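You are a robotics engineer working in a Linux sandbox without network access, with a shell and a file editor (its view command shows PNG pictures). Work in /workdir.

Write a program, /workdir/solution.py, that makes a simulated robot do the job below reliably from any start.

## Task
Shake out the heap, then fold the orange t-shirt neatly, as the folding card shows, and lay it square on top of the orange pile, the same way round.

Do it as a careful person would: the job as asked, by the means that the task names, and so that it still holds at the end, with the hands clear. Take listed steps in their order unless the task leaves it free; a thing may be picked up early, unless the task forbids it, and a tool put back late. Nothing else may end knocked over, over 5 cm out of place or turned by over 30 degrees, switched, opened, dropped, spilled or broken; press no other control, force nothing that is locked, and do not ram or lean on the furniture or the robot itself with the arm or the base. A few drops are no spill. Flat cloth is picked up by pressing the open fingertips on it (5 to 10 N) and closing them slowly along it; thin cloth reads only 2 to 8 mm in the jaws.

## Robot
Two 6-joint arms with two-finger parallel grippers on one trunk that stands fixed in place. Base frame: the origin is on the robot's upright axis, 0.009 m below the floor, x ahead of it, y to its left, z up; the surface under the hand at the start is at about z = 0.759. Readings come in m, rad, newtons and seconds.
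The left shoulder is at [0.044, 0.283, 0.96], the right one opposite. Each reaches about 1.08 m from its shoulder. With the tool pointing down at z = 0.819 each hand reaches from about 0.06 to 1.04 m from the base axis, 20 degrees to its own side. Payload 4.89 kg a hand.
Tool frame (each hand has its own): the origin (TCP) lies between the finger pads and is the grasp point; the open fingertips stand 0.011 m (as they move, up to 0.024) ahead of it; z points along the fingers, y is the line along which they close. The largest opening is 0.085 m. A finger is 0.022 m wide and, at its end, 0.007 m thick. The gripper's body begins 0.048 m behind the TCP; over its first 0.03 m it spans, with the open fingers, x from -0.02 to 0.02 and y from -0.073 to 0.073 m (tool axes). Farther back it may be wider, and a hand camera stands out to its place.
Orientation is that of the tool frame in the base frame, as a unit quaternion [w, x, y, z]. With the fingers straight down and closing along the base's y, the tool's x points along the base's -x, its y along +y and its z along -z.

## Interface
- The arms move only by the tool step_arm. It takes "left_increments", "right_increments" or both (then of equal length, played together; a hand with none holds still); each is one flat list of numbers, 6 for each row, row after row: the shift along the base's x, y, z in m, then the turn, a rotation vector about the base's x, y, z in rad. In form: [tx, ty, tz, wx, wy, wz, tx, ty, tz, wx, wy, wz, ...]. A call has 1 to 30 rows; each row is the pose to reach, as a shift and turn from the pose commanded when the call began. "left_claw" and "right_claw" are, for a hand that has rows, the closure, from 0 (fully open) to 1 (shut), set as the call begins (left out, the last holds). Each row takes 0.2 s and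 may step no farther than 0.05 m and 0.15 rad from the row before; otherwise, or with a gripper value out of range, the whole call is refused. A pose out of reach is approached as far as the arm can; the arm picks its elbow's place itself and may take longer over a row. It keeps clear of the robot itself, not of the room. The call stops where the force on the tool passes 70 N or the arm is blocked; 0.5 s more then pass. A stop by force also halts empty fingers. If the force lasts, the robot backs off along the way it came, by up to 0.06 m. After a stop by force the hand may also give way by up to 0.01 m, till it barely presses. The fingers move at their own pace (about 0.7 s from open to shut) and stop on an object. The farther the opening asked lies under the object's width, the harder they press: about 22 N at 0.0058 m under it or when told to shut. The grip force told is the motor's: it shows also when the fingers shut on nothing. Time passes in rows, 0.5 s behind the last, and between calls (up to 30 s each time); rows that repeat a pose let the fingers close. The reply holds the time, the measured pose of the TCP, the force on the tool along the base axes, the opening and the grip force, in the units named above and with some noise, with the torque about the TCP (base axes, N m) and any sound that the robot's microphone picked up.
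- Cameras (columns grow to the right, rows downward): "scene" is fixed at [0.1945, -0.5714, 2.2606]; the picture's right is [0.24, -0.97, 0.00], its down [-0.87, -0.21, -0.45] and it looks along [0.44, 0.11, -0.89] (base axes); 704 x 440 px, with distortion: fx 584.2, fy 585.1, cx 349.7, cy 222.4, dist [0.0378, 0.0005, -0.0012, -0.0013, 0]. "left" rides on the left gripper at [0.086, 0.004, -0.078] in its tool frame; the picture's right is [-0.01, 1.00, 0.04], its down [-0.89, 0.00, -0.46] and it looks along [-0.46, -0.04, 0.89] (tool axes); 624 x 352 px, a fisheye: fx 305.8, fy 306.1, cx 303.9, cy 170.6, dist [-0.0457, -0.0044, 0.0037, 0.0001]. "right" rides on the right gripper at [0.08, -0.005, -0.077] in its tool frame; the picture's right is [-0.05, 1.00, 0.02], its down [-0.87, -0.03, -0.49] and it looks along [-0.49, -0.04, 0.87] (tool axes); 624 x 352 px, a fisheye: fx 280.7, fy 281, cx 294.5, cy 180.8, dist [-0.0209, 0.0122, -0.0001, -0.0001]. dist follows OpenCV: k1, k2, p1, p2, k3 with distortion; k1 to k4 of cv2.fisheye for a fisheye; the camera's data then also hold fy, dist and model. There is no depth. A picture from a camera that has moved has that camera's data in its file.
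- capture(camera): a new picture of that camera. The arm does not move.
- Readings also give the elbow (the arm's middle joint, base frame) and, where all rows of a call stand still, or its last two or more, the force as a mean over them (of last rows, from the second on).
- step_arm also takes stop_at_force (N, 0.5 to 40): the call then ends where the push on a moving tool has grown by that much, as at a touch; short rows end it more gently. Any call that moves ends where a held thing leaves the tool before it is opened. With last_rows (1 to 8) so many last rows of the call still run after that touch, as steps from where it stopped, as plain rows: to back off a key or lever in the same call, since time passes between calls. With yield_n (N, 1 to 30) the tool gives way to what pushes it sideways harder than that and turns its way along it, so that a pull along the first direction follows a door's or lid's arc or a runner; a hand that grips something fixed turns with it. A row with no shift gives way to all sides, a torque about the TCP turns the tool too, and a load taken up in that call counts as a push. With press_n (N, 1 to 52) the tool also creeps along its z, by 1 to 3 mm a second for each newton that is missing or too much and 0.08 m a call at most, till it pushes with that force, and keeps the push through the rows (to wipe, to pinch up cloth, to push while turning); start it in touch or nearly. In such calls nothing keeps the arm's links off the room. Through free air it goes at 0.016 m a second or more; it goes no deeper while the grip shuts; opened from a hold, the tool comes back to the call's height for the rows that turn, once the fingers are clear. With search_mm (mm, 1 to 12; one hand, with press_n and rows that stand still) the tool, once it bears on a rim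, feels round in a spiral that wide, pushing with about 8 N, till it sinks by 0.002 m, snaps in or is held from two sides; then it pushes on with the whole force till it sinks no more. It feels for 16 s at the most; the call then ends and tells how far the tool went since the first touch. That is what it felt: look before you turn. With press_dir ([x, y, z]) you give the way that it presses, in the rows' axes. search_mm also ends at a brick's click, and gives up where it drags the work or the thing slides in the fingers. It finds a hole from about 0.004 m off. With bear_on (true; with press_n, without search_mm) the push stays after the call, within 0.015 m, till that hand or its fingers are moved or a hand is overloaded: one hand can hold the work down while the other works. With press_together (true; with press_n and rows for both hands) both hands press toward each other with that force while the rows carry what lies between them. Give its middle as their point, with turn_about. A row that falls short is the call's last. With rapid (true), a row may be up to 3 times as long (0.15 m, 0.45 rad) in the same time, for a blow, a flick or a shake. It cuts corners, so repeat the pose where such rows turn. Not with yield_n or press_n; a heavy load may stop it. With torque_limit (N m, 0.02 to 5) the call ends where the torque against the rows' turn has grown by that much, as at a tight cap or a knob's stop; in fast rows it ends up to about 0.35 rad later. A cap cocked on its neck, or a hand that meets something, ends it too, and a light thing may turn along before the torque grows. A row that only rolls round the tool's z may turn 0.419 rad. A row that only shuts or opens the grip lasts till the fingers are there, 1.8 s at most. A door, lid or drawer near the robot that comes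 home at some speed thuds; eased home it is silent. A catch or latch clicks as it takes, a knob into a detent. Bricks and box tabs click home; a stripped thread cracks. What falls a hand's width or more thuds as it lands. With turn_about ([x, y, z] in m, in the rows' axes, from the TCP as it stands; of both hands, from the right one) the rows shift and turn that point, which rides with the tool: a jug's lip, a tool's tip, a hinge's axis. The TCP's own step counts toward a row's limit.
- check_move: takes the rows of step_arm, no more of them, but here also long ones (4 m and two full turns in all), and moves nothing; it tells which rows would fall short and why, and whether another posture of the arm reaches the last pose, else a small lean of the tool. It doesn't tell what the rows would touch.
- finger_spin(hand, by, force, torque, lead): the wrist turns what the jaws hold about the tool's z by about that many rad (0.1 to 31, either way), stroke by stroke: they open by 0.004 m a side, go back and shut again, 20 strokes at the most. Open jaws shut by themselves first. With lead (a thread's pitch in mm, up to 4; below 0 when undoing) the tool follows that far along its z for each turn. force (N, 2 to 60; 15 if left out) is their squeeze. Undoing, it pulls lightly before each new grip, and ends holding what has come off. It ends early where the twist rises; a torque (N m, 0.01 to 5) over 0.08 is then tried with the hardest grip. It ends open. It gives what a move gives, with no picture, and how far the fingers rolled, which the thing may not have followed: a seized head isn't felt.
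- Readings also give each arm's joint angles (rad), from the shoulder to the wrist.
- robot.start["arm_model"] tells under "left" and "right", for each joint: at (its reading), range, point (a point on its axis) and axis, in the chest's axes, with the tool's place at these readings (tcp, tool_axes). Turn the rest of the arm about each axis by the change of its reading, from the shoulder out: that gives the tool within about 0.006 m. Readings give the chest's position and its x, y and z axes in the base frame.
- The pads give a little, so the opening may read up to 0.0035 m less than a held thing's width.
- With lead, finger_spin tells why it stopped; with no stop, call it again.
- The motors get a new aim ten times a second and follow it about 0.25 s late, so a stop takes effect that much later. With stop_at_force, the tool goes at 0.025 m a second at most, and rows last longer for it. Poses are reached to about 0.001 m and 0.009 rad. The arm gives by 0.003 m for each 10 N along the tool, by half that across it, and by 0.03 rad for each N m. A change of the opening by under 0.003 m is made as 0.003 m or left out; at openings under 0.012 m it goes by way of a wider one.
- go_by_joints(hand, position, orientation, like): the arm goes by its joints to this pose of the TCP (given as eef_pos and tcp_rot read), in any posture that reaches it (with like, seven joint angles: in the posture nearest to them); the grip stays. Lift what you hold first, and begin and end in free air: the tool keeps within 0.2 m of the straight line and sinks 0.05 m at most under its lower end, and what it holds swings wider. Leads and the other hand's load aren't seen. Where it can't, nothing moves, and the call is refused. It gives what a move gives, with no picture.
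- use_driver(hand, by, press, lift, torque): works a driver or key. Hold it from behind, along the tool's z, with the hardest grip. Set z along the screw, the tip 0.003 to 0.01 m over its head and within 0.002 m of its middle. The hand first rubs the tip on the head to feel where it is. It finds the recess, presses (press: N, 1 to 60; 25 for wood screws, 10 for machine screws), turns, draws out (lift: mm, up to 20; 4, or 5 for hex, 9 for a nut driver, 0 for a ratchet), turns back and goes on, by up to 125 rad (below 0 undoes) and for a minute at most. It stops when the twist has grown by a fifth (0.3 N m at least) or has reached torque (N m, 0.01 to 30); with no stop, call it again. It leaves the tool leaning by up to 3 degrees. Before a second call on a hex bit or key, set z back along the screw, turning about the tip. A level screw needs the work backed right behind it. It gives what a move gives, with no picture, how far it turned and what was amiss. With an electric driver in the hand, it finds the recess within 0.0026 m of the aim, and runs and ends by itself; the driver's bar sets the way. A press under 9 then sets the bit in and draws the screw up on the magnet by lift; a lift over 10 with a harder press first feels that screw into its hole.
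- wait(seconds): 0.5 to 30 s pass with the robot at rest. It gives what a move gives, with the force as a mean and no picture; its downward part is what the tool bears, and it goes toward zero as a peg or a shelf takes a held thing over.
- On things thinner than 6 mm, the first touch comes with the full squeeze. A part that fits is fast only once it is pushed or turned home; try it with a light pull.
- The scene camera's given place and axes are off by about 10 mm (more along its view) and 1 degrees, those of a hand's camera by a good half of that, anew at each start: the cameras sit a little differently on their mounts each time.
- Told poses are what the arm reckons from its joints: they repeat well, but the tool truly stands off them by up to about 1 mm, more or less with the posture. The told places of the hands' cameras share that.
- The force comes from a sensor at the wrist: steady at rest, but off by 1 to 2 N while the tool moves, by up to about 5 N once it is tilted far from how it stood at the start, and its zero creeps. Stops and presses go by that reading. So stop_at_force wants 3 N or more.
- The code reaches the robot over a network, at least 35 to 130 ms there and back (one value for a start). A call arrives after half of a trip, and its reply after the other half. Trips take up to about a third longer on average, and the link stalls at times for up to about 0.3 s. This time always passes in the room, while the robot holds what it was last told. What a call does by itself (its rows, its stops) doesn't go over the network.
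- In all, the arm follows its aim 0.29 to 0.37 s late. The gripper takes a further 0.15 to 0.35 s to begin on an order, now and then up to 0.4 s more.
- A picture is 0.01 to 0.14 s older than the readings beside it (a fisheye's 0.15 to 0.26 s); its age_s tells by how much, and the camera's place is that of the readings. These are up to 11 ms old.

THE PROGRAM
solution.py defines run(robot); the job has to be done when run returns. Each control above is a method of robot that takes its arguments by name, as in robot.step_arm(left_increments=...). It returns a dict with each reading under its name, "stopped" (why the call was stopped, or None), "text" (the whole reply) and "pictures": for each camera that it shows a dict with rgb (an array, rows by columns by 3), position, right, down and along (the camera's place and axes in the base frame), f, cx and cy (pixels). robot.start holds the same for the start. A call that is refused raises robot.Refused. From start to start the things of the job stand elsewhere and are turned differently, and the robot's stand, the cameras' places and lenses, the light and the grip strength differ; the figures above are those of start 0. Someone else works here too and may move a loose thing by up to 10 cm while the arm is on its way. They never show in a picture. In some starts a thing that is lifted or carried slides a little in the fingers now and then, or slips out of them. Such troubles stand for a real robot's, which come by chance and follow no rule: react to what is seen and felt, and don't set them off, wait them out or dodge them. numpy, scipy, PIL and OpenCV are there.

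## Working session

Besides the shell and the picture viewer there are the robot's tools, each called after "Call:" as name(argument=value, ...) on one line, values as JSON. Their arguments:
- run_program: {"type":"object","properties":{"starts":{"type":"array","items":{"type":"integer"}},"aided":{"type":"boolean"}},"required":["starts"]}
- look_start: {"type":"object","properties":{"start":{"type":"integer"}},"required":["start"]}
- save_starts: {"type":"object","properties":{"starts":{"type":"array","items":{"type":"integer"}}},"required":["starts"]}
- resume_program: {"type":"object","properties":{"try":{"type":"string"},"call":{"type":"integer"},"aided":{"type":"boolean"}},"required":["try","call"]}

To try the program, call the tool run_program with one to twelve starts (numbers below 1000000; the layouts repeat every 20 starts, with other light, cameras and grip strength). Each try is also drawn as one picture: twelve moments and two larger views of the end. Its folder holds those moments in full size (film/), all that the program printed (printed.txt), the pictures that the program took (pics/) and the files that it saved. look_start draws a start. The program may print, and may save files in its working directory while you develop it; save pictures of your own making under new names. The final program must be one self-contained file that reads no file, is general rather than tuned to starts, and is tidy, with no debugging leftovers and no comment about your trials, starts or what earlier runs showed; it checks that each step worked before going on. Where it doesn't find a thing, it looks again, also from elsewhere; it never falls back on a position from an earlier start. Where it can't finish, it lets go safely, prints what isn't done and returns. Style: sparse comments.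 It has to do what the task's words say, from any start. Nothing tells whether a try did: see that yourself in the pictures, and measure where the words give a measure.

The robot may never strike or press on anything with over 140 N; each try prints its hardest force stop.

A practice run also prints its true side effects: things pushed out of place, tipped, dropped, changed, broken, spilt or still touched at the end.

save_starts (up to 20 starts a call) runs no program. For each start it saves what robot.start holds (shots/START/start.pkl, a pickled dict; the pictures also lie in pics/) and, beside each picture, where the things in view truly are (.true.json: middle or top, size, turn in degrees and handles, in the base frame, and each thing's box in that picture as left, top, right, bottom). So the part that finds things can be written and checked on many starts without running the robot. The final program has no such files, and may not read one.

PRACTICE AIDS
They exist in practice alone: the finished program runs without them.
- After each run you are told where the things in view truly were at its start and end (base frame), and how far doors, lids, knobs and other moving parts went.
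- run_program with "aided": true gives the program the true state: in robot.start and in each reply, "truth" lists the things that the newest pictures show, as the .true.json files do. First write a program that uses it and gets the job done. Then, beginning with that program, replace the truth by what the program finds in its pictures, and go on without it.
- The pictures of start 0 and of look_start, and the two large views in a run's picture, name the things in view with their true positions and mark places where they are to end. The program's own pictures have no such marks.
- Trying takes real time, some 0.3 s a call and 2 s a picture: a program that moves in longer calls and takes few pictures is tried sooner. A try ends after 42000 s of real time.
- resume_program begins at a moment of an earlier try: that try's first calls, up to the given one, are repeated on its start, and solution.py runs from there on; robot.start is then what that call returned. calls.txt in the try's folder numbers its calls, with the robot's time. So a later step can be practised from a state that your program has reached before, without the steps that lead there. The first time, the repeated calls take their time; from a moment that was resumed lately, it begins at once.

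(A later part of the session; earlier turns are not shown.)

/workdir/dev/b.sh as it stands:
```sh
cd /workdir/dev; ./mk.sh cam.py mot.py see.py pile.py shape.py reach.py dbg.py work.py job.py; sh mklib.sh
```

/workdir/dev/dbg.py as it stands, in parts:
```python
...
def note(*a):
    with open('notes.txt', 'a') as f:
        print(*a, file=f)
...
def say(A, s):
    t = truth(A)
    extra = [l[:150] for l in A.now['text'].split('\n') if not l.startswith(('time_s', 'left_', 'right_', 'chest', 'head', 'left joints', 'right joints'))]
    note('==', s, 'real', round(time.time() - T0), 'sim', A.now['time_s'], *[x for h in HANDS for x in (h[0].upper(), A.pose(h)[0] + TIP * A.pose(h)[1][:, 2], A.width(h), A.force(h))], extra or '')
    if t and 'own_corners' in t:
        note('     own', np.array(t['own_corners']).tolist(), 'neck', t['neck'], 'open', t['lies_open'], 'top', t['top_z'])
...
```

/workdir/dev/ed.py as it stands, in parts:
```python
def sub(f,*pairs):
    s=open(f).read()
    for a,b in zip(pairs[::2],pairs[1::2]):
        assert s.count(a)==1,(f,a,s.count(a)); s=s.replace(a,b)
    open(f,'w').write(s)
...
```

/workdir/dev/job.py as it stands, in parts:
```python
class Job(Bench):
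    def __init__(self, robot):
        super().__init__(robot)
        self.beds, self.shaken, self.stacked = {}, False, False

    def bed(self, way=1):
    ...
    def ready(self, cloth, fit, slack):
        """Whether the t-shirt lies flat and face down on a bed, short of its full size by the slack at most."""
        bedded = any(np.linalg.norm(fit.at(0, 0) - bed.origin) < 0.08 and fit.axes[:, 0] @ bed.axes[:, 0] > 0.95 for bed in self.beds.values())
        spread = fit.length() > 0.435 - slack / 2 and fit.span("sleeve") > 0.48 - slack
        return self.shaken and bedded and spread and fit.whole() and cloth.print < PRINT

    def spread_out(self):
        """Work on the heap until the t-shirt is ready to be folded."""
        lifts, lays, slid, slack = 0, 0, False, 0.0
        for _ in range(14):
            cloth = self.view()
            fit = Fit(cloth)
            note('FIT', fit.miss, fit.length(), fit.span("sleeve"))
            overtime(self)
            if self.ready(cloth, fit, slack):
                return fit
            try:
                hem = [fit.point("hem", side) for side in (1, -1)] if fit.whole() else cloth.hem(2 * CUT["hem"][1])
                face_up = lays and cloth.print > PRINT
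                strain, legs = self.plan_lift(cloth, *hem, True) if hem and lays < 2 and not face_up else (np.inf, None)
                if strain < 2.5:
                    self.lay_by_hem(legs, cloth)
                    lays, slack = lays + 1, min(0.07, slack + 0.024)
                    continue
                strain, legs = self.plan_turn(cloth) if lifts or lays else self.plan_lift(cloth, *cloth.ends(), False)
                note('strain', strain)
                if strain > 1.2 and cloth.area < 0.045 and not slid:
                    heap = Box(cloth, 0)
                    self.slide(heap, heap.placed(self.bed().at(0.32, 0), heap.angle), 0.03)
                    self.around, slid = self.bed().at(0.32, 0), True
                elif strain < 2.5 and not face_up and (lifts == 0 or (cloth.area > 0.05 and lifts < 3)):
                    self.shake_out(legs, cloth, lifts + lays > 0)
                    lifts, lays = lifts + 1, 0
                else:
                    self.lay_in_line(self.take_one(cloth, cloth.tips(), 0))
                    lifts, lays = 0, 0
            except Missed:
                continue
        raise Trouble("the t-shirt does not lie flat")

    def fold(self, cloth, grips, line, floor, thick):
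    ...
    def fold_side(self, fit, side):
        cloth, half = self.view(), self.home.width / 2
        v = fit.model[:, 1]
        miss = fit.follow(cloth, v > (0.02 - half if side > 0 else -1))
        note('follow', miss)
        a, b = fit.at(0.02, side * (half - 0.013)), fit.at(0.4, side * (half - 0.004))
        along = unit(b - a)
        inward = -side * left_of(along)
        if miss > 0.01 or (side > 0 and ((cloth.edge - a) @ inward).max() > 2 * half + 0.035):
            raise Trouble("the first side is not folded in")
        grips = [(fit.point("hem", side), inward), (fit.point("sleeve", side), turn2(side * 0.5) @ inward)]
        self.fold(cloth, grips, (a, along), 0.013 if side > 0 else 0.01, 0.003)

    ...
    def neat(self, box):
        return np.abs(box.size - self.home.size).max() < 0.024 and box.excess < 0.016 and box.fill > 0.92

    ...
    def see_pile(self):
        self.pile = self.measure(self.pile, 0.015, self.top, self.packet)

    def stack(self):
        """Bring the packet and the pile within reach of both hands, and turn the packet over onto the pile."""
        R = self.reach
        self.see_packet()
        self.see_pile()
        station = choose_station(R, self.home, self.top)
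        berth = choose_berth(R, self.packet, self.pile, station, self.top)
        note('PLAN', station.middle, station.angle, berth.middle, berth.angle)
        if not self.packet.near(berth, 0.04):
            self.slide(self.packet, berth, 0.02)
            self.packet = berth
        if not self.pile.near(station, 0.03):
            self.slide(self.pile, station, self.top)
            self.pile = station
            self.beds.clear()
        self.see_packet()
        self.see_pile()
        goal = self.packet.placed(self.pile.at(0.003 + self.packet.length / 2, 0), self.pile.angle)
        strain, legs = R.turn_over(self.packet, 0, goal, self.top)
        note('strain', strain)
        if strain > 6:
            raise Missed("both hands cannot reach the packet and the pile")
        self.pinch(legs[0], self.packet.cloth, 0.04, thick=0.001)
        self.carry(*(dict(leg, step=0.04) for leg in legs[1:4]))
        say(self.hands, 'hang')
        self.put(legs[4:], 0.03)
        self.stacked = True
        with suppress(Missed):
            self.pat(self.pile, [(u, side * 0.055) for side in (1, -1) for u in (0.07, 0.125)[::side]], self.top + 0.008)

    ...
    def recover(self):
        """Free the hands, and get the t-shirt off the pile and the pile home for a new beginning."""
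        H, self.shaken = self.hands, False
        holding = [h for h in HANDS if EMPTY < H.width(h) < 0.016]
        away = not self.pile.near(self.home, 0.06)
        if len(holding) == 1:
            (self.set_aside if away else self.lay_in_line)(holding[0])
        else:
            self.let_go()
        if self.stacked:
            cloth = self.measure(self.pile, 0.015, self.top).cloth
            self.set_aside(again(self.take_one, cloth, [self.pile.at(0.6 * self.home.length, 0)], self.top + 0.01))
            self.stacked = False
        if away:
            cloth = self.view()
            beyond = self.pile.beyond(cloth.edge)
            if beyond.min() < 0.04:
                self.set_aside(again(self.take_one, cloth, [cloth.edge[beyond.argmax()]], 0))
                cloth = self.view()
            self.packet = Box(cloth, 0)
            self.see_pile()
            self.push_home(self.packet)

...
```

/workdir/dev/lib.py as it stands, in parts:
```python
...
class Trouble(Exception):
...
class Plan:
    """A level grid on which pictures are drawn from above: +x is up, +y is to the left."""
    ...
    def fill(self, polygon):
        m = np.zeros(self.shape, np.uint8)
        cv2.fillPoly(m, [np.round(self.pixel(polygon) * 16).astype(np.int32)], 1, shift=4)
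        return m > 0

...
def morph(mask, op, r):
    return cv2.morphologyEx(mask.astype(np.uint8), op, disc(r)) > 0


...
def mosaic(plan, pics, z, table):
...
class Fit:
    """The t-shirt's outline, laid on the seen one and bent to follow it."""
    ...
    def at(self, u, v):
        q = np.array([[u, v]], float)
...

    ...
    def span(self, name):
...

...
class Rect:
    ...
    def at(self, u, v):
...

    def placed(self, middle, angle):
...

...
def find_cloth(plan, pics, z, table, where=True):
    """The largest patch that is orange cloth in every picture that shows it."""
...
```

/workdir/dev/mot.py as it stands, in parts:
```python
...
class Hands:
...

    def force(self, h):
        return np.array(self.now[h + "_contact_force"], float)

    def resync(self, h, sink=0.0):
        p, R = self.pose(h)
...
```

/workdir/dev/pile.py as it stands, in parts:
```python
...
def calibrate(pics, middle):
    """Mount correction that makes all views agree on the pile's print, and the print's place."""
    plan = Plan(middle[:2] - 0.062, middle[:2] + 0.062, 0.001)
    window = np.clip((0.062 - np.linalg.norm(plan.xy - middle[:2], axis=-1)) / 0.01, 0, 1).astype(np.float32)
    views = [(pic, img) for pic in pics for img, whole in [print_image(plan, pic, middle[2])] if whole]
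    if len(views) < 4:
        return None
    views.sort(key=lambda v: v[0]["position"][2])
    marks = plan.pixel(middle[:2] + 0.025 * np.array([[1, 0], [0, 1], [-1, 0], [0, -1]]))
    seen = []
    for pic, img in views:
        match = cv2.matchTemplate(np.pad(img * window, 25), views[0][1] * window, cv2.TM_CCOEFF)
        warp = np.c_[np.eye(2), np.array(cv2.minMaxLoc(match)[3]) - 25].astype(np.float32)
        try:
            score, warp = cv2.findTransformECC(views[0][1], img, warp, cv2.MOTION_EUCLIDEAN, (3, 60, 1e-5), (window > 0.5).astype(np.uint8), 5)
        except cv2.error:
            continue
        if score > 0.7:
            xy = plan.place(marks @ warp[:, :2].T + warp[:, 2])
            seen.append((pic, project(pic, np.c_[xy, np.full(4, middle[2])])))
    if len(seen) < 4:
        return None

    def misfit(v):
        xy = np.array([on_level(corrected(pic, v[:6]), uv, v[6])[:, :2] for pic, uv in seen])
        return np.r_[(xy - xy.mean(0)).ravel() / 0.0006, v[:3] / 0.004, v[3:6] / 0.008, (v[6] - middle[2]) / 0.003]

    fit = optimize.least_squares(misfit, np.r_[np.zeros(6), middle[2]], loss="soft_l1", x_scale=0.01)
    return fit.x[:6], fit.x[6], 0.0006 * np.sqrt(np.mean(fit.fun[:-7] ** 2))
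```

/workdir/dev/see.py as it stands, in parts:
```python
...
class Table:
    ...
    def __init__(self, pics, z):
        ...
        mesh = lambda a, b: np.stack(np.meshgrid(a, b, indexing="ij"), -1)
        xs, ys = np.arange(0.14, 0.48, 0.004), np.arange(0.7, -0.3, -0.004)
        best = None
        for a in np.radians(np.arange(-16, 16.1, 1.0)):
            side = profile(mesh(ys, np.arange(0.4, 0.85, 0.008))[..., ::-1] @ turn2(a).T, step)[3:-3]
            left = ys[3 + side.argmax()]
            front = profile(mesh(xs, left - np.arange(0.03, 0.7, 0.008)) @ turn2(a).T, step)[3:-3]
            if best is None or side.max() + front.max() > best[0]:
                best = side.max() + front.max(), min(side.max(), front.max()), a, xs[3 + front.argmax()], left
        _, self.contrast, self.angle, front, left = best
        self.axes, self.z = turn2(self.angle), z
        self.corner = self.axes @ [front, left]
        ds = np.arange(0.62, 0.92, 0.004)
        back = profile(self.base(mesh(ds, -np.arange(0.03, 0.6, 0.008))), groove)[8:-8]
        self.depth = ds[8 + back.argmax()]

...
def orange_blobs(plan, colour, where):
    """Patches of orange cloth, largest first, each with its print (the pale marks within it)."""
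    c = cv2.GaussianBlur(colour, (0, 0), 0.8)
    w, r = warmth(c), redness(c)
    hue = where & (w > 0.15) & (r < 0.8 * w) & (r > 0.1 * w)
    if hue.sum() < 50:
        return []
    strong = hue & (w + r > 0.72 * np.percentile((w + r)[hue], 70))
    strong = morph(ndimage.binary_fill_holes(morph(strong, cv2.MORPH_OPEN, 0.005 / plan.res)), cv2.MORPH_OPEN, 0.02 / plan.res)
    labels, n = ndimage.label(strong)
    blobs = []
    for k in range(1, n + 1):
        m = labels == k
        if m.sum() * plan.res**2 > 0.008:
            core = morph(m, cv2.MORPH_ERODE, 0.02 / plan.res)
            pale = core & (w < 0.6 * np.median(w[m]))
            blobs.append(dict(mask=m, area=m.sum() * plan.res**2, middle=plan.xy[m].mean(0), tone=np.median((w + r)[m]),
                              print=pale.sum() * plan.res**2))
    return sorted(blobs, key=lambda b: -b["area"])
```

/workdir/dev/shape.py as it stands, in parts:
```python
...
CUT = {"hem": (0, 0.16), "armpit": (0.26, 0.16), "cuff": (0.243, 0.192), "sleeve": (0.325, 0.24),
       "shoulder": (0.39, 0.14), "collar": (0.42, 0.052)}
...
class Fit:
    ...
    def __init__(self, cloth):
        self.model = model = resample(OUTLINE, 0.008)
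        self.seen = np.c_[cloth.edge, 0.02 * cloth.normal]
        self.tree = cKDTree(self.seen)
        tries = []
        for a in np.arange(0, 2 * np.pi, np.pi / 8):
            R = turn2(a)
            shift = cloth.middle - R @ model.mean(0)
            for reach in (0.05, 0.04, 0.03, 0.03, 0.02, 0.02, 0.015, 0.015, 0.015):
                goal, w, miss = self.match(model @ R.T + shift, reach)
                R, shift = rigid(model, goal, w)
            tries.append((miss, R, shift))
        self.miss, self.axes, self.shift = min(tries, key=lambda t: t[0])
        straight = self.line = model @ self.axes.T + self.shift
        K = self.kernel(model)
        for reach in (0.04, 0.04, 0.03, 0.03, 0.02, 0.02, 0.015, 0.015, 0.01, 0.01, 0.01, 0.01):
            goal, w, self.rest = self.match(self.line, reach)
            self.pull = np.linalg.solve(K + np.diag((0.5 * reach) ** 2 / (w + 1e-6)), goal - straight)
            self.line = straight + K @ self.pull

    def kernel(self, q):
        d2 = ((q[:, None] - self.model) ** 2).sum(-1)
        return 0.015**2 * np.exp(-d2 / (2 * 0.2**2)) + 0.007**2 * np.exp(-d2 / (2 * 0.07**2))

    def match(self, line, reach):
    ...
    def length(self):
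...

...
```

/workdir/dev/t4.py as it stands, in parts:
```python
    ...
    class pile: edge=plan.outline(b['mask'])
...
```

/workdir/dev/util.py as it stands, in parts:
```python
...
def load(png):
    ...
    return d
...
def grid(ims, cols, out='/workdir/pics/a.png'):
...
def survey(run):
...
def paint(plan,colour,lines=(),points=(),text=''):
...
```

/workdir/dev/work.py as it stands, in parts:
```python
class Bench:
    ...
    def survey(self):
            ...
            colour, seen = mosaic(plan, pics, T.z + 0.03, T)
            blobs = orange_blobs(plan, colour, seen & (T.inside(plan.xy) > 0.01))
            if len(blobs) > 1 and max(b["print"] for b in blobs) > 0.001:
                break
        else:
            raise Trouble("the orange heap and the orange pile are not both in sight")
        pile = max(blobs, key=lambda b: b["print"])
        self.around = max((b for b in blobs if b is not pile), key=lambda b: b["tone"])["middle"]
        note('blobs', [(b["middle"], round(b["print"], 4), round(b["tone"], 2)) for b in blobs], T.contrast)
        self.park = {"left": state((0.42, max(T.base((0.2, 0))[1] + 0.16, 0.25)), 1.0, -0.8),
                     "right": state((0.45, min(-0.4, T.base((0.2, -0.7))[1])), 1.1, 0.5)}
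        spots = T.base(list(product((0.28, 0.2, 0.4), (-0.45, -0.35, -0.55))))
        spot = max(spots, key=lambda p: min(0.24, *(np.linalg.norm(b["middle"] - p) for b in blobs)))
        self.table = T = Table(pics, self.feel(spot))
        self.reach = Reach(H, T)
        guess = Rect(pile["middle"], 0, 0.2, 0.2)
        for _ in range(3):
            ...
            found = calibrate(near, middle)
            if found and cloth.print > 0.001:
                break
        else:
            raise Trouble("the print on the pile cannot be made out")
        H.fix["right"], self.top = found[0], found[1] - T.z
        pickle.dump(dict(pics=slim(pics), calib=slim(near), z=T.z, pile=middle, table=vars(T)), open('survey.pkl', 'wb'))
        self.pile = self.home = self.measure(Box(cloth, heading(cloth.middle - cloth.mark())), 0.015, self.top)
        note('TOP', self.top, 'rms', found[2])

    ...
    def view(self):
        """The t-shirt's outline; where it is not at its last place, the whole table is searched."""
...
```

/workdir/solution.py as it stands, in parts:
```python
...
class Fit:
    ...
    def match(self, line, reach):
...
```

```bash
cd /workdir/dev && cat show.py; cat util.py
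```

```text
"""show.py runs... : one row per run: last views before the packet, packet, stack, placed colour and height"""
import sys,shutil
from st3d import *
rows=[]; N=220
for run in sys.argv[1:]:
    d=f'/workdir/runs/{run}'
    if not os.path.exists(d+'/survey.pkl'): shutil.copy(sorted(glob.glob(f'/workdir/runs/*_{run.split("_")[1]}/survey.pkl'))[0],d)
    ims=[]; T=survey(run)[1]; views=sorted(glob.glob(d+'/v*view.pkl'))
    for f in views[-3:]:
        V=pickle.load(open(f,'rb'))
        if 'c' in V:
            plan=Plan(V['c']-0.27,V['c']+0.27,0.54/N); ims.append(paint(plan,mosaic(plan,V['pics'],V['z'],T)[0],text=run[9:]+' '+os.path.basename(f)[:3]))
    B=[(f,pickle.load(open(f,'rb'))) for f in sorted(glob.glob(d+'/v*box.pkl')) if not views or f>views[-1]]
    for f,V in [b for b in B if b[1]['z']<T.z+0.025][-1:]+[b for b in B if b[1]['z']>T.z+0.05][:1]:
        if 'c' in V:
            plan=Plan(V['c']-0.16,V['c']+0.16,0.32/N); ims.append(paint(plan,mosaic(plan,V['pics'][1:2],V['z'],T)[0],text=os.path.basename(f)[:3]))
    for f in sorted(glob.glob(d+'/v*placed*.pkl')): ims+=render(f,N)
    ims+=[cv2.resize(cv2.imread(f)[:300,150:480,::-1],(242,N),interpolation=cv2.INTER_AREA) for f in sorted(glob.glob(d+'/v*.jpg')) if 'hover' not in f]
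    rows+=[np.hstack(ims[i:i+8]) for i in range(0,len(ims),8)]
grid(rows,1)
import json, glob, os
import numpy as np
from PIL import Image
def load(png):
    d=json.load(open(png[:-4]+'.json'))
    for k in ('position','right','down','along','dist'): d[k]=np.array(d[k])
    d['rgb']=np.array(Image.open(png).convert('RGB')); d['name']=png
    return d
def pics(run, cam=''):
    return [load(f) for f in sorted(glob.glob(f'/workdir/runs/{run}/pics/*{cam}.png'))]
def grid(ims, cols, out='/workdir/pics/a.png'):
    ims=[np.dstack([i]*3) if i.ndim==2 else i for i in ims]
    h=max(i.shape[0] for i in ims); w=max(i.shape[1] for i in ims)
    W=np.zeros((h*((len(ims)+cols-1)//cols),w*cols,3),np.uint8)
    for k,i in enumerate(ims): W[h*(k//cols):h*(k//cols)+i.shape[0],w*(k%cols):w*(k%cols)+i.shape[1]]=i
    Image.fromarray(W).save(out)
import pickle
def withtool(P, s, width=0.085):
    from lib import cam_axes, Rot
    st=pickle.load(open(f'/workdir/shots/{s}/start.pkl','rb'))
    for p in P:
        h=p['name'].split('_')[-1][:-4]; p['camera']=h
        if h=='scene': continue
        w,x,y,z=st[h+'_tcp_rot']; R0=Rot.from_quat([x,y,z,w]).as_matrix(); q=st['pictures'][h]
        mp,mR=R0.T@(q['position']-np.array(st[h+'_eef_pos'])),R0.T@cam_axes(q).T
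        R=cam_axes(p).T@mR.T
        p['tool']=(p['position']-R@mp,R,width)
    return P
def survey(run):
    import lib
    S=pickle.load(open(f'/workdir/runs/{run}/survey.pkl','rb')); T=lib.Table.__new__(lib.Table); vars(T).update(S['table'])
    return S,T
def paint(plan,colour,lines=(),points=(),text=''):
    import cv2
    im = np.ascontiguousarray(np.clip(colour * 225, 0, 255).astype(np.uint8))
    for k, l in enumerate(lines):
        cv2.polylines(im, [np.round(plan.pixel(l) * 16).astype(np.int32)], True, [(0, 0, 255), (0, 160, 0), (200, 0, 200)][k % 3], 1, cv2.LINE_AA, 4)
    for p in points: cv2.circle(im, tuple(int(v) for v in plan.pixel(p[:2])), 3, (0, 0, 0), -1)
    for k,t in enumerate(text.split('\n')): cv2.putText(im,t,(3,13+14*k),0,0.42,(200,0,0),1,cv2.LINE_AA)
    return im
```

```bash
cd /workdir/dev && cat > t20.py <<'E'
"""t20.py run:vNN ... : mosaics of given views"""
import sys
from util import *
from lib import *
ims=[];N=400
for a in sys.argv[1:]:
    run,vs=a.split(':'); T=survey(run)[1]
    for v in vs.split(','):
        V=pickle.load(open(f'/workdir/runs/{run}/v{v}_view.pkl','rb'))
        plan=Plan(V['c']-0.29,V['c']+0.29,0.58/N); ims.append(paint(plan,mosaic(plan,V['pics'],V['z'],T)[0],text=run[9:]+' '+v))
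grid(ims,4)
E
python3 t20.py 025_start109:41,57,65 025_start110:44,50 025_start113:14,44 025_start115:18,22 025_start104:22 025_start102:12 025_start106:18
```

```text
(no output)
```

View /workdir/pics/a.png

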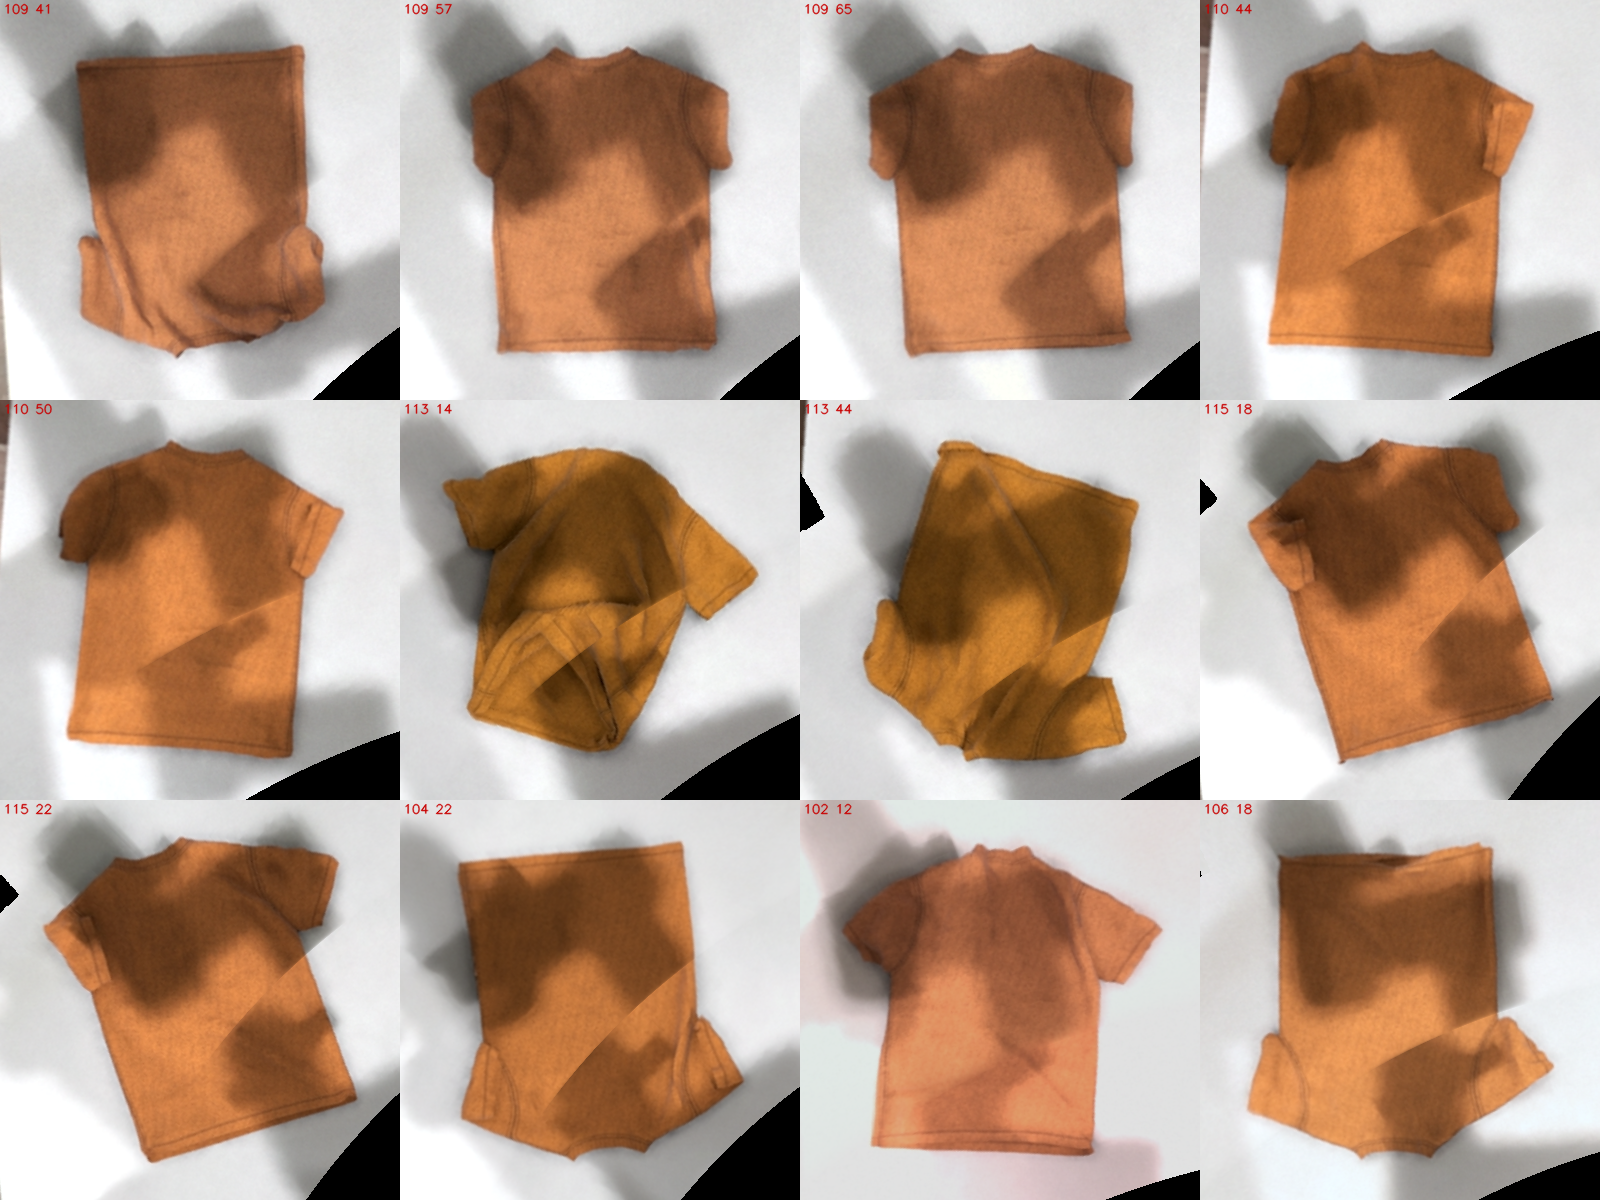

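```bash
cd /workdir/dev && cat > t21.py <<'E'
import sys,re
from util import *
from lib import *
from multiprocessing import Pool
def one(a):
    run,v=a; T=survey(run)[1]
    V=pickle.load(open(f'/workdir/runs/{run}/{v}_view.pkl','rb'))
    plan=Plan(V['c']-0.36,V['c']+0.36,0.002)
    free=morph(plan.fill(V['lines'][0]),cv2.MORPH_DILATE,10)
    c=find_cloth(plan,V['pics'],V['z'],T,free)
    return run,v,c,V['truth']
jobs=[]
for d in sorted(glob.glob('/workdir/runs/02[0145]_*')):
    run=d.split('/')[-1]; L=open(d+'/notes.txt').read().split('\n'); last=0
    for f,l in enumerate(L):
        if l.startswith('FIT'):
            a=[re.search(r'view (v\d+)_view area (\S+) print (\S+)',x) for x in L[f-3:f]]; a=[x for x in a if x][-1]
            if any(x.startswith('SWEEP') for x in L[last:f]) and float(a[2])>0.133: jobs.append((run,a[1]))
            last=f
with Pool(4) as p: R=p.map(one,jobs)
pickle.dump(R,open('/tmp/flat.pkl','wb')); print(len(R))
E
python3 t21.py; cat > t22.py <<'E'
from util import *
from lib import *
R=pickle.load(open('/tmp/flat.pkl','rb')); out=[]
for run,v,c,t in R:
    if not t: continue
    f=Fit(c); n=np.array(t['neck'][:2]); ac=f.axes[:,1]
    mid=lambda u,w:(f.at(u,w)+f.at(u,-w))/2
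    a=mid(0.4,0.083); h=mid(0.02,0.16); p=mid(0.2,0.16); b=h+(p-h)*0.38/0.18
    q=(c.edge-f.at(0.42,0))@f.axes
    pk=[]
    for s in (1,-1):
        m=(s*q[:,1]>0.005)&(s*q[:,1]<0.09); pk.append(c.edge[m][np.argmax(q[m,0]+0.1*np.abs(q[m,1]))])
    e=[(x-n)@ac*1000 for x in (a,b,np.mean(pk,0))]
    out.append(e); print(run,v,round(f.span('sleeve'),3),np.round(e),round(np.linalg.norm(pk[0]-pk[1]),3),round(np.linalg.norm(f.at(0.2,0.16)-f.at(0.2,-0.16)),3),round(np.linalg.norm(f.at(0.4,0.083)-f.at(0.4,-0.083)),3))
print(np.std(out,0),np.abs(out).max(0))
E
python3 t22.py
```

```text
72
021_start66 v07 0.497 [-4. -8. -1.] 0.096 0.316 0.159
021_start67 v08 0.482 [-3. -4.  2.] 0.093 0.315 0.161
021_start69 v08 0.483 [-4. -9.  0.] 0.092 0.317 0.16
021_start70 v08 0.486 [ 0. -6. 10.] 0.07 0.313 0.158
021_start71 v07 0.493 [-1. -2.  1.] 0.091 0.315 0.161
021_start72 v08 0.497 [-2. -2. -2.] 0.091 0.314 0.161
021_start74 v08 0.499 [ 2. -6.  6.] 0.087 0.32 0.162
021_start75 v10 0.485 [ -2. -11.   2.] 0.092 0.314 0.158
021_start76 v10 0.493 [ -3. -10.   5.] 0.087 0.315 0.157
021_start78 v08 0.495 [ -2. -11.   1.] 0.091 0.322 0.161
021_start79 v07 0.5 [-7. -5.  4.] 0.081 0.319 0.163
021_start79 v09 0.503 [-8. -6.  2.] 0.092 0.324 0.164
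021_start79 v11 0.507 [12. -0.  5.] 0.086 0.326 0.164
021_start82 v08 0.495 [-2. -5.  3.] 0.086 0.319 0.16
024_start80 v08 0.444 [-2.  0.  3.] 0.096 0.315 0.161
024_start80 v10 0.413 [-4.  4.  3.] 0.092 0.316 0.163
024_start80 v14 0.432 [-11.   2.   7.] 0.09 0.314 0.164
024_start81 v07 0.493 [-3. -6. -3.] 0.092 0.316 0.162
024_start83 v08 0.494 [-6. -9. -0.] 0.097 0.321 0.163
024_start84 v07 0.497 [-1.  1. -0.] 0.102 0.316 0.164
024_start85 v07 0.483 [-4. -7.  3.] 0.091 0.317 0.16
024_start88 v08 0.489 [ 6. -2. -2.] 0.092 0.316 0.159
024_start92 v08 0.474 [ 6. -7.  2.] 0.097 0.322 0.16
024_start93 v08 0.493 [-10. -12.   2.] 0.087 0.319 0.161
024_start94 v08 0.486 [ 0. -6.  1.] 0.091 0.314 0.16
024_start97 v08 0.489 [ 0. -1.  1.] 0.087 0.311 0.156
024_start98 v08 0.488 [ -2. -11.   9.] 0.076 0.312 0.156
024_start99 v07 0.452 [-2. -6.  4.] 0.085 0.31 0.158
024_start99 v09 0.437 [-4. -4.  1.] 0.096 0.312 0.161
025_start100 v10 0.495 [-2. -3. -1.] 0.097 0.318 0.163
025_start102 v12 0.461 [ 9. -5. -1.] 0.062 0.302 0.152
025_start104 v07 0.458 [-12.  -9.   2.] 0.086 0.315 0.163
025_start104 v16 0.416 [-19.   1.  -2.] 0.105 0.314 0.168
025_start104 v18 0.416 [-18.  -2.  -2.] 0.106 0.317 0.167
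025_start104 v22 0.416 [-19.  -7.  -3.] 0.101 0.312 0.168
025_start106 v07 0.486 [-1. -6.  4.] 0.097 0.315 0.162
025_start106 v16 0.444 [-13. -17.  -5.] 0.097 0.309 0.159
025_start106 v18 0.448 [ -9. -12.  -4.] 0.098 0.312 0.161
025_start107 v08 0.487 [-2. -7. -2.] 0.092 0.316 0.162
025_start107 v29 0.475 [-3. -6. -2.] 0.087 0.317 0.157
025_start109 v08 0.501 [-4.  2. -2.] 0.096 0.315 0.162
025_start109 v41 0.375 [-6. -3.  3.] 0.108 0.311 0.162
025_start109 v43 0.381 [-9. -5.  0.] 0.111 0.314 0.164
025_start109 v47 0.375 [-6.  2.  6.] 0.097 0.311 0.166
025_start109 v49 0.379 [-4.  4.  5.] 0.096 0.31 0.162
025_start109 v57 0.401 [-2. -2.  4.] 0.104 0.312 0.167
025_start109 v59 0.39 [-2. -1.  5.] 0.096 0.309 0.161
025_start109 v63 0.501 [-2. -1.  0.] 0.102 0.319 0.164
025_start109 v65 0.403 [-7. -4.  2.] 0.102 0.319 0.168
025_start109 v67 0.401 [-10.  -3.  -1.] 0.102 0.318 0.168
025_start110 v08 0.493 [ 0. -2. -1.] 0.092 0.317 0.162
025_start110 v42 0.427 [  0. -14.   0.] 0.092 0.303 0.16
025_start110 v44 0.39 [ 4. -8.  4.] 0.1 0.307 0.164
025_start110 v48 0.406 [ 2. -3.  1.] 0.101 0.311 0.161
025_start110 v50 0.417 [ 9. -1.  2.] 0.097 0.312 0.162
025_start111 v07 0.496 [ 1. -7.  4.] 0.096 0.32 0.162
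025_start111 v40 0.454 [9. 9. 0.] 0.112 0.322 0.168
025_start111 v42 0.421 [8. 4. 1.] 0.111 0.323 0.17
025_start111 v46 0.501 [4. 2. 3.] 0.1 0.327 0.165
025_start114 v16 0.492 [ 3.  4. -1.] 0.097 0.32 0.161
025_start115 v16 0.432 [ 1. -2.  3.] 0.096 0.31 0.162
025_start115 v18 0.385 [5. 0. 5.] 0.095 0.313 0.161
025_start115 v22 0.438 [-1. -3.  4.] 0.096 0.312 0.164
025_start116 v10 0.497 [  2. -10.   6.] 0.093 0.318 0.158
025_start116 v25 0.452 [18. 16. 14.] 0.072 0.307 0.157
025_start116 v27 0.421 [25. 14. 11.] 0.077 0.312 0.164
025_start116 v31 0.472 [3. 2. 1.] 0.103 0.322 0.163
[7.44517831 5.79065413 3.50204006] [24.74414565 16.81899466 13.70048467]
```

```bash
cd /workdir/dev && cat ed.py && python3 - <<'E'
from ed import *
sub('shape.py','''            self.line = straight + K @ self.pull

''','''            self.line = straight + K @ self.pull
        u, v = ((cloth.edge - self.at(CUT["collar"][0], 0)) @ self.axes).T
        collar = [np.argmax(u + 0.1 * side * v - (np.abs(side * v - 0.048) > 0.042)) for side in (1, -1)]
        self.neck_aside = np.clip(v[collar].mean(), -0.02, 0.02)

''')
sub('job.py','fit.at(0.4, side * (half - 0.004))','fit.at(0.4, fit.neck_aside + side * (half - 0.004))',
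'''spread = fit.length() > 0.435 - slack / 2 and fit.span("sleeve") > 0.48 - slack''',
'''spread = fit.length() > 0.43 - slack / 5 and fit.span("sleeve") > 0.48 - slack and cloth.area > 0.141 - slack / 15''',
'min(0.07, slack + 0.024)','min(0.12, slack + 0.024)',
'box.fill > 0.92','box.fill > 0.963',
'''        for _ in range(14):
            cloth = self.view()''','''        for left in range(16, -1, -1):
            cloth = self.view()''',
'''                return fit
            try:''','''                return fit
            if not left:
                raise Trouble("the t-shirt does not lie flat")
            with suppress(Missed):''',
'''            except Missed:
                continue
        raise Trouble("the t-shirt does not lie flat")
''','')
E
sh b.sh; sed -i 's/e=\[(x-n)@ac\*1000 for x in (a,b,np.mean(pk,0))\]/e=[(x-n)@ac*1000 for x in (a,(f.at(0.4,f.neck_aside+0.083)+f.at(0.4,f.neck_aside-0.083))\/2,np.mean(pk,0))]/' t22.py; python3 t22.py | awk 'NR%6==0 || NR>70'
```

```text
def sub(f,*pairs):
    s=open(f).read()
    for a,b in zip(pairs[::2],pairs[1::2]):
        assert s.count(a)==1,(f,a,s.count(a)); s=s.replace(a,b)
    open(f,'w').write(s)
def span(f,a,b,new):
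    s=open(f).read(); i=s.index(a); j=s.index(b,i) if b else len(s); open(f,'w').write(s[:i]+new+s[j:])
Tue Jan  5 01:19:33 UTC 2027
021_start72 v08 0.497 [-2. -2. -2.] 0.091 0.314 0.161
021_start79 v09 0.503 [-8. -6.  2.] 0.092 0.324 0.164
024_start81 v07 0.493 [-3. -4. -3.] 0.092 0.316 0.162
024_start93 v08 0.493 [-10.  -5.   2.] 0.087 0.319 0.161
025_start100 v10 0.495 [-2. -1. -1.] 0.097 0.318 0.163
025_start106 v07 0.486 [-1.  3.  4.] 0.097 0.315 0.162
025_start109 v41 0.375 [-6.  4.  3.] 0.108 0.311 0.162
025_start109 v63 0.501 [-2. -1.  0.] 0.102 0.319 0.164
025_start110 v48 0.406 [2. 4. 1.] 0.101 0.311 0.161
025_start114 v16 0.492 [ 3. -1. -1.] 0.097 0.32 0.161
025_start116 v27 0.421 [25. 15. 11.] 0.077 0.312 0.164
```

```bash
cd /workdir/dev && python3 t22.py | tail -1; python3 - <<'E'
from ed import *
sub('shape.py','((cloth.edge - self.at(CUT["collar"][0], 0)) @ self.axes).T','((cloth.edge - (self.at(0.4, 0.085) + self.at(0.4, -0.085)) / 2) @ self.axes).T')
E
sh b.sh;  python3 t22.py | tail -1
```

```text
[7.44517831 4.50183064 3.50204006] [24.74414565 15.47511169 13.70048467]
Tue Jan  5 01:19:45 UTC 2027
[7.44517831 3.58563516 3.50204006] [24.74414565 13.63311434 13.70048467]
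```

```bash
cd /workdir/dev && python3 - <<'E'
from ed import *
sub('mot.py','''    def force(self, h):
        return np.array(self.now[h + "_contact_force"], float)

''','')
sub('dbg.py','A.force(h)','np.array(A.now[h + "_contact_force"])')
sub('pile.py','return fit.x[:6], fit.x[6], 0.0006 * np.sqrt(np.mean(fit.fun[:-7] ** 2))','return fit.x[:6], fit.x[6]',
 "agree on the pile's print, and the print's place","agree on the pile's print, and the print's height")
sub('work.py',"note('TOP', self.top, 'rms', found[2])","note('TOP', self.top)",", T.contrast)",")")
sub('see.py','best = side.max() + front.max(), min(side.max(), front.max()), a,','best = side.max() + front.max(), a,',
 '_, self.contrast, self.angle, front, left = best','_, self.angle, front, left = best',
 '''            blobs.append(dict(mask=m, area=m.sum() * plan.res**2, middle=plan.xy[m].mean(0), tone=np.median((w + r)[m]),
                              print=pale.sum() * plan.res**2))
    return sorted(blobs, key=lambda b: -b["area"])''','''            blobs.append(dict(middle=plan.xy[m].mean(0), tone=np.median((w + r)[m]), print=pale.sum() * plan.res**2))
    return blobs''','Patches of orange cloth, largest first, each','Patches of orange cloth, each')
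sub('job.py','''        self.beds, self.shaken, self.stacked = {}, False, False
''','''        self.beds, self.packet = {}, None
        self.shaken = self.stacked = self.pile_touched = False
''','''        self.see_pile()
        station =''','''        self.see_pile()
        if not self.pile_touched:
            self.home, self.pile_touched = self.home.placed(self.pile.middle, self.pile.angle), True
        station =''',
'''        H, self.shaken = self.hands, False
''','''        H, self.shaken, self.pile_touched = self.hands, False, True
''')
E
grep -n "home\.\(cloth\|face\|excess\|fill\)" *.py | grep -v old; sh b.sh; python3 -c "import pyflakes" ; python3 -c "import black"; python3 -c "import yapf"; python3 -c "import autopep8"; python3 --version; cat fake.py
```

```text
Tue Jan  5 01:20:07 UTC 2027
Python 3.13.15
"""Kinematic stand-in for the robot, to catch crashes and over-long rows before a real try."""
import sys, os, pickle, runpy, numpy as np, cv2
from scipy.spatial.transform import Rotation as Rot
sys.path.insert(0,'/workdir/dev')
from util import *
import cam
class Fake:
    class Refused(Exception): pass
    def __init__(s, k):
        s.start=pickle.load(open(f'/workdir/shots/{k}/start.pkl','rb')); s.now={a:b for a,b in s.start.items() if a!='pictures'}
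        s.P=withtool(pics(f'005_start{k}')[3:],k); s.t=0
        s.mount={}
        for h in ('left','right'):
            p,R=s.pose(h); q=s.start['pictures'][h]; s.mount[h]=R.T@(q['position']-p),R.T@cam.cam_axes(q).T
        import lib
        s.plan=lib.Plan((0,-1.3),(1.3,0.9),0.002); s.T=T=lib.Table(s.P,0.75); s.n=0
        s.tex=(np.clip(lib.mosaic(s.plan,s.P,0.755,T)[0]*200,0,255)).astype(np.uint8)
    def pose(s,h):
        w,x,y,z=s.now[h+'_tcp_rot']; return np.array(s.now[h+'_eef_pos']),Rot.from_quat([x,y,z,w]).as_matrix()
    def step_arm(s,**a):
        for h in ('left','right'):
            if 0<s.now[h+'_grip_width']<0.005 and s.rng.random()<s.slip: s.now[h+'_grip_width']=0.0
        s.now=dict(s.now,stopped=None,text=''); g=3 if a.get('rapid') else 1
        for h in ('left','right'):
            if h+'_increments' not in a:
                assert h+'_claw' not in a; continue
            r=np.array(a[h+'_increments']).reshape(-1,6); assert 1<=len(r)<=30
            rr=np.vstack([np.zeros(6),r]); assert np.linalg.norm(np.diff(rr[:,:3],axis=0),axis=1).max()<=0.05*g
            Q=Rot.from_rotvec(rr[:,3:]); assert (Q[1:]*Q[:-1].inv()).magnitude().max()<=0.15*g
            p,R=s.pose(h); p=p+r[-1,:3]; x,y,z,w=(Q[-1]*Rot.from_matrix(R)).as_quat()
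            if 'stop_at_force' in a and p[2]>1: p=p-0.85*r[-1,:3]
            if 'stop_at_force' in a: p[2]=max(p[2],0.779); s.now['stopped']='force'
            s.now[h+'_eef_pos']=list(p); s.now[h+'_tcp_rot']=[w,x,y,z]
            if h+'_claw' in a: s.now[h+'_grip_width']=max(0.004,0.085*(1-a[h+'_claw']))
            n=len(r)
        s.t+=0.2*n+0.6; s.now['time_s']=round(s.t,1)
        return s.now
    def paint(s):
        import lib
        T=s.T; q=T.own(s.plan.xy); s.tex[(q[...,0]>0.01)&(q[...,0]<T.depth-0.01)&(q[...,1]<-0.005)&(q[...,1]>-0.95)]=200
        s.tex[s.plan.fill(s.pile.corners)]=(180,100,30); s.tex[s.plan.fill(s.shirt)]=(180,100,30)
        s.tex[np.linalg.norm(s.plan.xy-s.pile.at(0.08,0),axis=-1)<0.025]=200
    def wait(s,seconds): return s.now
    def check_move(s,**a): return dict(text='')
    def capture(s,camera):
        q=dict(s.start['pictures'][camera])
        if camera!='scene':
            p,R=s.pose(camera); mp,mR=s.mount[camera]; q['position']=p+R@mp; q['right'],q['down'],q['along']=(R@mR).T
            v,u=np.mgrid[:352,:624]; d=cam.rays(q,np.dstack([u,v])).reshape(352,624,3)
            xy=q['position'][:2]+d[...,:2]*((0.755-q['position'][2])/np.minimum(d[...,2:],-1e-3))
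            uv=s.plan.pixel(xy).astype(np.float32); q['rgb']=cv2.remap(s.tex,np.ascontiguousarray(uv[...,0]),np.ascontiguousarray(uv[...,1]),cv2.INTER_LINEAR)
        return dict(pictures={camera:q})
if __name__=='__main__':
    os.makedirs('/tmp/fake',exist_ok=True); os.system('rm -f /tmp/fake/*'); F=Fake(int(sys.argv[1])); os.chdir('/tmp/fake')
    G={}; exec(compile(open('/workdir/solution.py').read(),'/workdir/solution.py','exec'),G); G['calibrate']=lambda *a:(np.zeros(6),0.79,0); G['overtime']=lambda J:0
    F.slip=float(sys.argv[2]) if len(sys.argv)>2 else 0; F.rng=np.random.default_rng(int(sys.argv[1])); O=G['OUTLINE']*[1.02,1]; Job=G['Job']
    def after(name,f):
        old=getattr(Job,name)
        def new(J,*a,**k):
            r=old(J,*a,**k); f(J,*a); F.paint(); return r
        setattr(Job,name,new)
    def lay(J,Q): F.own=Q; F.shirt=Q@J.bed().axes.T+J.bed().origin
    def first(J): F.pile=J.pile; F.shirt=G['Rect'](J.around,2,0.24,0.13).corners
    def shift(J,box,goal,*a):
        if np.linalg.norm(box.middle-F.pile.middle)<0.06:
            if J.stacked: F.shirt=(F.shirt-F.pile.middle)@F.pile.axes@goal.axes.T+goal.middle
            F.pile=F.pile.placed(goal.middle,goal.angle)
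        else: F.shirt=(F.shirt-box.middle)@box.axes@goal.axes.T+goal.middle
    def stacked(J): F.shirt=F.pile.corners+(0.04 if F.rng.random()<float(os.environ.get("BAD",0)) else 0.004)
    def heap(J,h): F.shirt=G['Rect'](J.around,2,0.24,0.13).corners
    after('survey',first); after('slide',shift); after('push',shift); after('stack',stacked); after('set_aside',heap); after('lay_in_line',heap)
    after('shake_out',lambda J,*a:lay(J,np.maximum(O*[-1,1]+[0.32,0],[0,-1])))
    after('lay_by_hem',lambda J,*a:lay(J,O))
    after('fold_side',lambda J,f,side:lay(J,np.clip(O,[0,-0.088],[1,0.088 if side>0 else 1])))
    after('fold_hem',lambda J,*a:lay(J,np.clip(O,[0.22,-0.088],[1,0.088])))
    G['run'](F); print('sim',F.t)Traceback (most recent call last):
  File "<string>", line 1, in <module>
    import pyflakes
ModuleNotFoundError: No module named 'pyflakes'
Traceback (most recent call last):
  File "<string>", line 1, in <module>
    import black
ModuleNotFoundError: No module named 'black'
Traceback (most recent call last):
  File "<string>", line 1, in <module>
    import yapf
ModuleNotFoundError: No module named 'yapf'
Traceback (most recent call last):
  File "<string>", line 1, in <module>
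    import autopep8
ModuleNotFoundError: No module named 'autopep8'
```

```bash
cd /workdir/dev && cat > tidy.py <<'E'
"""Build the final file: the sources without the debugging lines."""
import re, ast, sys
DEBUG = re.compile(r'\s*(note|say|keep|snap|stereo|overtime|verdict|final|hovered|pickle\.dump)\(')
src = ''.join(open(f + '.py').read() for f in 'cam mot see pile shape reach work job'.split())
out = '\n'.join(l for l in src.split('\n') if not DEBUG.match(l))
tree = ast.parse(out)
open('/workdir/solution.py', 'w').write(out)
names = [n.id for n in ast.walk(tree) if isinstance(n, ast.Name) and isinstance(n.ctx, ast.Load)] + [n.attr for n in ast.walk(tree) if isinstance(n, ast.Attribute) and isinstance(n.ctx, ast.Load)]
for n in ast.walk(tree):
    if isinstance(n, (ast.FunctionDef, ast.ClassDef)) and n.name not in names and n.name not in ('run', '__init__'): print('unused', n.name)
    if isinstance(n, ast.Attribute) and isinstance(n.ctx, ast.Store) and n.attr not in names: print('unused attr', n.attr)
    if isinstance(n, ast.FunctionDef):
        loads = {x.id for x in ast.walk(n) if isinstance(x, ast.Name) and isinstance(x.ctx, ast.Load)}
        for v in {x.id for x in ast.walk(n) if isinstance(x, ast.Name) and isinstance(x.ctx, ast.Store)} | {a.arg for a in n.args.args}:
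            if v not in loads and v != '_': print('unused in', n.name, v)
L = out.split('\n'); print(len(L), 'lines;', sum(len(l) > 120 for l in L), 'over 120')
if len(sys.argv) > 1:
    for i, l in enumerate(L):
        if len(l) > 120: print(len(l), l)
E
python3 tidy.py v
```

```text
1518 lines; 38 over 120
125         up = np.arctan2(b, a) + np.arccos(np.clip((self.upper**2 + span**2 - self.fore**2) / (2 * self.upper * span), -1, 1))
124             gaps += [self.gap({h: at[h] + t * (to[h] - at[h]) for h in HANDS}) for t in np.arange(1, samples + 1) / samples]
151             size = lambda a, b, d: max(max(np.linalg.norm(a[h][0] - b[h][0]) / d, Rot.from_matrix(a[h][1] @ b[h][1].T).magnitude() / turn) for h in at)
128                                      rotv(f * Rot.from_matrix(row[h][1] @ last[h][1].T).as_rotvec()) @ last[h][1]) for h in at})
132                                         (*(row[h][0] - self.aim[h][0]), *Rot.from_matrix(row[h][1] @ self.aim[h][1].T).as_rotvec())]
125             short = ("out of reach" in self.now["text"]) * max(np.linalg.norm(self.pose(h)[0] - self.aim[h][0]) for h in end)
122                 for a, b, x, near, far in ((width / 2 - 0.006, width / 2 + 0.018, 0.017, -0.03, tip_ahead(width) + 0.006),
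127     strong = morph(ndimage.binary_fill_holes(morph(strong, cv2.MORPH_OPEN, 0.005 / plan.res)), cv2.MORPH_OPEN, 0.02 / plan.res)
143             score, warp = cv2.findTransformECC(views[0][1], img, warp, cv2.MOTION_EUCLIDEAN, (3, 60, 1e-5), (window > 0.5).astype(np.uint8), 5)
122                 misfit = ((length / width - 0.98) / 0.06) ** 2 + (np.abs((self.run(i, j) - a) @ inward).max() / 0.02) ** 2
128         return self.placed(self.middle + chord * turn2((t - 1) * turn / 2) @ (goal.middle - self.middle), self.angle + t * turn)
125         lo, hi = (np.array([np.median(q[s * n[:, k] >= min(0.9, (s * n[:, k]).max()), k]) for k in (0, 1)]) for s in (-1, 1))
131     labels = ndimage.label(morph(w > 0.15, cv2.MORPH_OPEN, 0.004 / plan.res) & morph(strong, cv2.MORPH_DILATE, 0.03 / plan.res))[0]
122                 options.append((sum(self.strain(h, s) for s in turned) + 0.1 * (facing + np.linalg.norm(camera)), turned))
137         return [self.grip(packet.at(BITE + u, side * (packet.width / 2 - 0.028)), height, packet.axes[:, 0], lean) for u, height, lean in
148                 ((hang + 0.035, clear + hang + 0.07, 0), (hang + 0.02, floor + hang, 0), (0.055, floor + 0.06, LEAN / 2), (0, floor + 0.012, LEAN))]
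126             ways.append(up + [np.r_[s[:3], up[0][3] + turn, s[4:]] for s in self.lay_down(goal, top, -side, max(floor, top))])
132                 margin = min(T.inside(outline).min(), pile.beyond(outline).min() - 0.05, T.depth - 0.1 - T.own(outline)[:, 0].max())
150     for side, skew, turn, d in product((np.pi / 2, np.pi, -np.pi / 2), (0, -0.2, 0.2, -0.4, 0.4), np.arange(-4, 3) * 0.3, np.arange(0.06, 0.5, 0.06)):
132             places.append((0.5 + 1.5 * d + 0.4 * abs(turn) + 150 * aside**2, pile.placed(pile.middle + d * way, pile.angle + turn)))
127             upright = sum(max(0, 0.45 - reach.hands.arm[h].within_reach(s)[4:] @ pile.axes[:, 0]) for h, s in legs[-1].items())
124             cost = np.linalg.norm(middle - packet.middle) + 100 * max(0, 0.19 - np.linalg.norm(lane - middle, axis=1).min())
125                 self.travel({"left": state((x, left), 1.275, 0, (lean, 0)), "right": state((x, right), 1.275, 0, (lean, 0))})
134                     ((0.55, 0, 0.2), (0.32, 0, 0), (0.35, -1.5, 0), (0.55, -1.5, 0), (0.55, 0, -0.1), (0.55, 1.5, 0), (0.35, 1.5, 0))]
142         places = [{**self.park, **{h: moved(s, d * aside[h], z) for h, s in goal.items()}} for z, d in product((0.13, 0.08), (0, 0.03, 0.06))]
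127         inward = {h: left_of(toward(s[3])) * np.sign((cloth.middle - s[:2]) @ left_of(toward(s[3]))) for h, s in grips.items()}
127         away = {h: left_of(toward(s[3])) * np.sign((s[:2] - legs[-2][h][:2]) @ left_of(toward(s[3]))) for h, s in last.items()}
140         path = self.reach.alone("right", [moved(path[0], -0.05 * box.axes @ inward), *path, moved(path[-1], -0.04 * goal.axes @ inward)])[1]
125         grips = [R.grip(cloth.edge_spot(p, inward) if edge else cloth.spot(p, inward, PINCH / 2), 0, inward) for p in (a, b)]
148         self.put([self.held(bed, drop + 0.06, drop + 0.02, half), self.held(bed, 0.08, 0.06, half), self.held(bed, 0.02, 0.008, half, LEAN)], 0.047)
131             self.carry(at(far, 0.43), at(far, 0.385), dict(at(0.25, 0.26, 0.15), step=0.04), dict(at(0.16, 0.17, 0.3), step=0.035))
143         bedded = any(np.linalg.norm(fit.at(0, 0) - bed.origin) < 0.08 and fit.axes[:, 0] @ bed.axes[:, 0] > 0.95 for bed in self.beds.values())
122         spread = fit.length() > 0.43 - slack / 5 and fit.span("sleeve") > 0.48 - slack and cloth.area > 0.141 - slack / 15
127         if abs(strip.width + 0.01 - self.home.width) > 0.024 or strip.excess > 0.025 or strip.length < 1.92 * self.home.length:
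128         self.pat(strip, [(u, rim(u, side)) for side in (1, -1) for u in (0.056, 0.085, 0.12, 0.25, 0.295, 0.34)[::side]], 0.001)
124         self.fold(strip.cloth, grips, (strip.at(strip.length - self.home.length + 0.002, 0), strip.axes[:, 1]), 0.02, 0.005)
121             self.pat(self.pile, [(u, side * 0.055) for side in (1, -1) for u in (0.07, 0.125)[::side]], self.top + 0.008)
134         if over.max() > 0.021 or box.face.print < 0.6 * pile.face.print or np.linalg.norm(box.face.mark() - pile.face.mark()) > 0.035:
```

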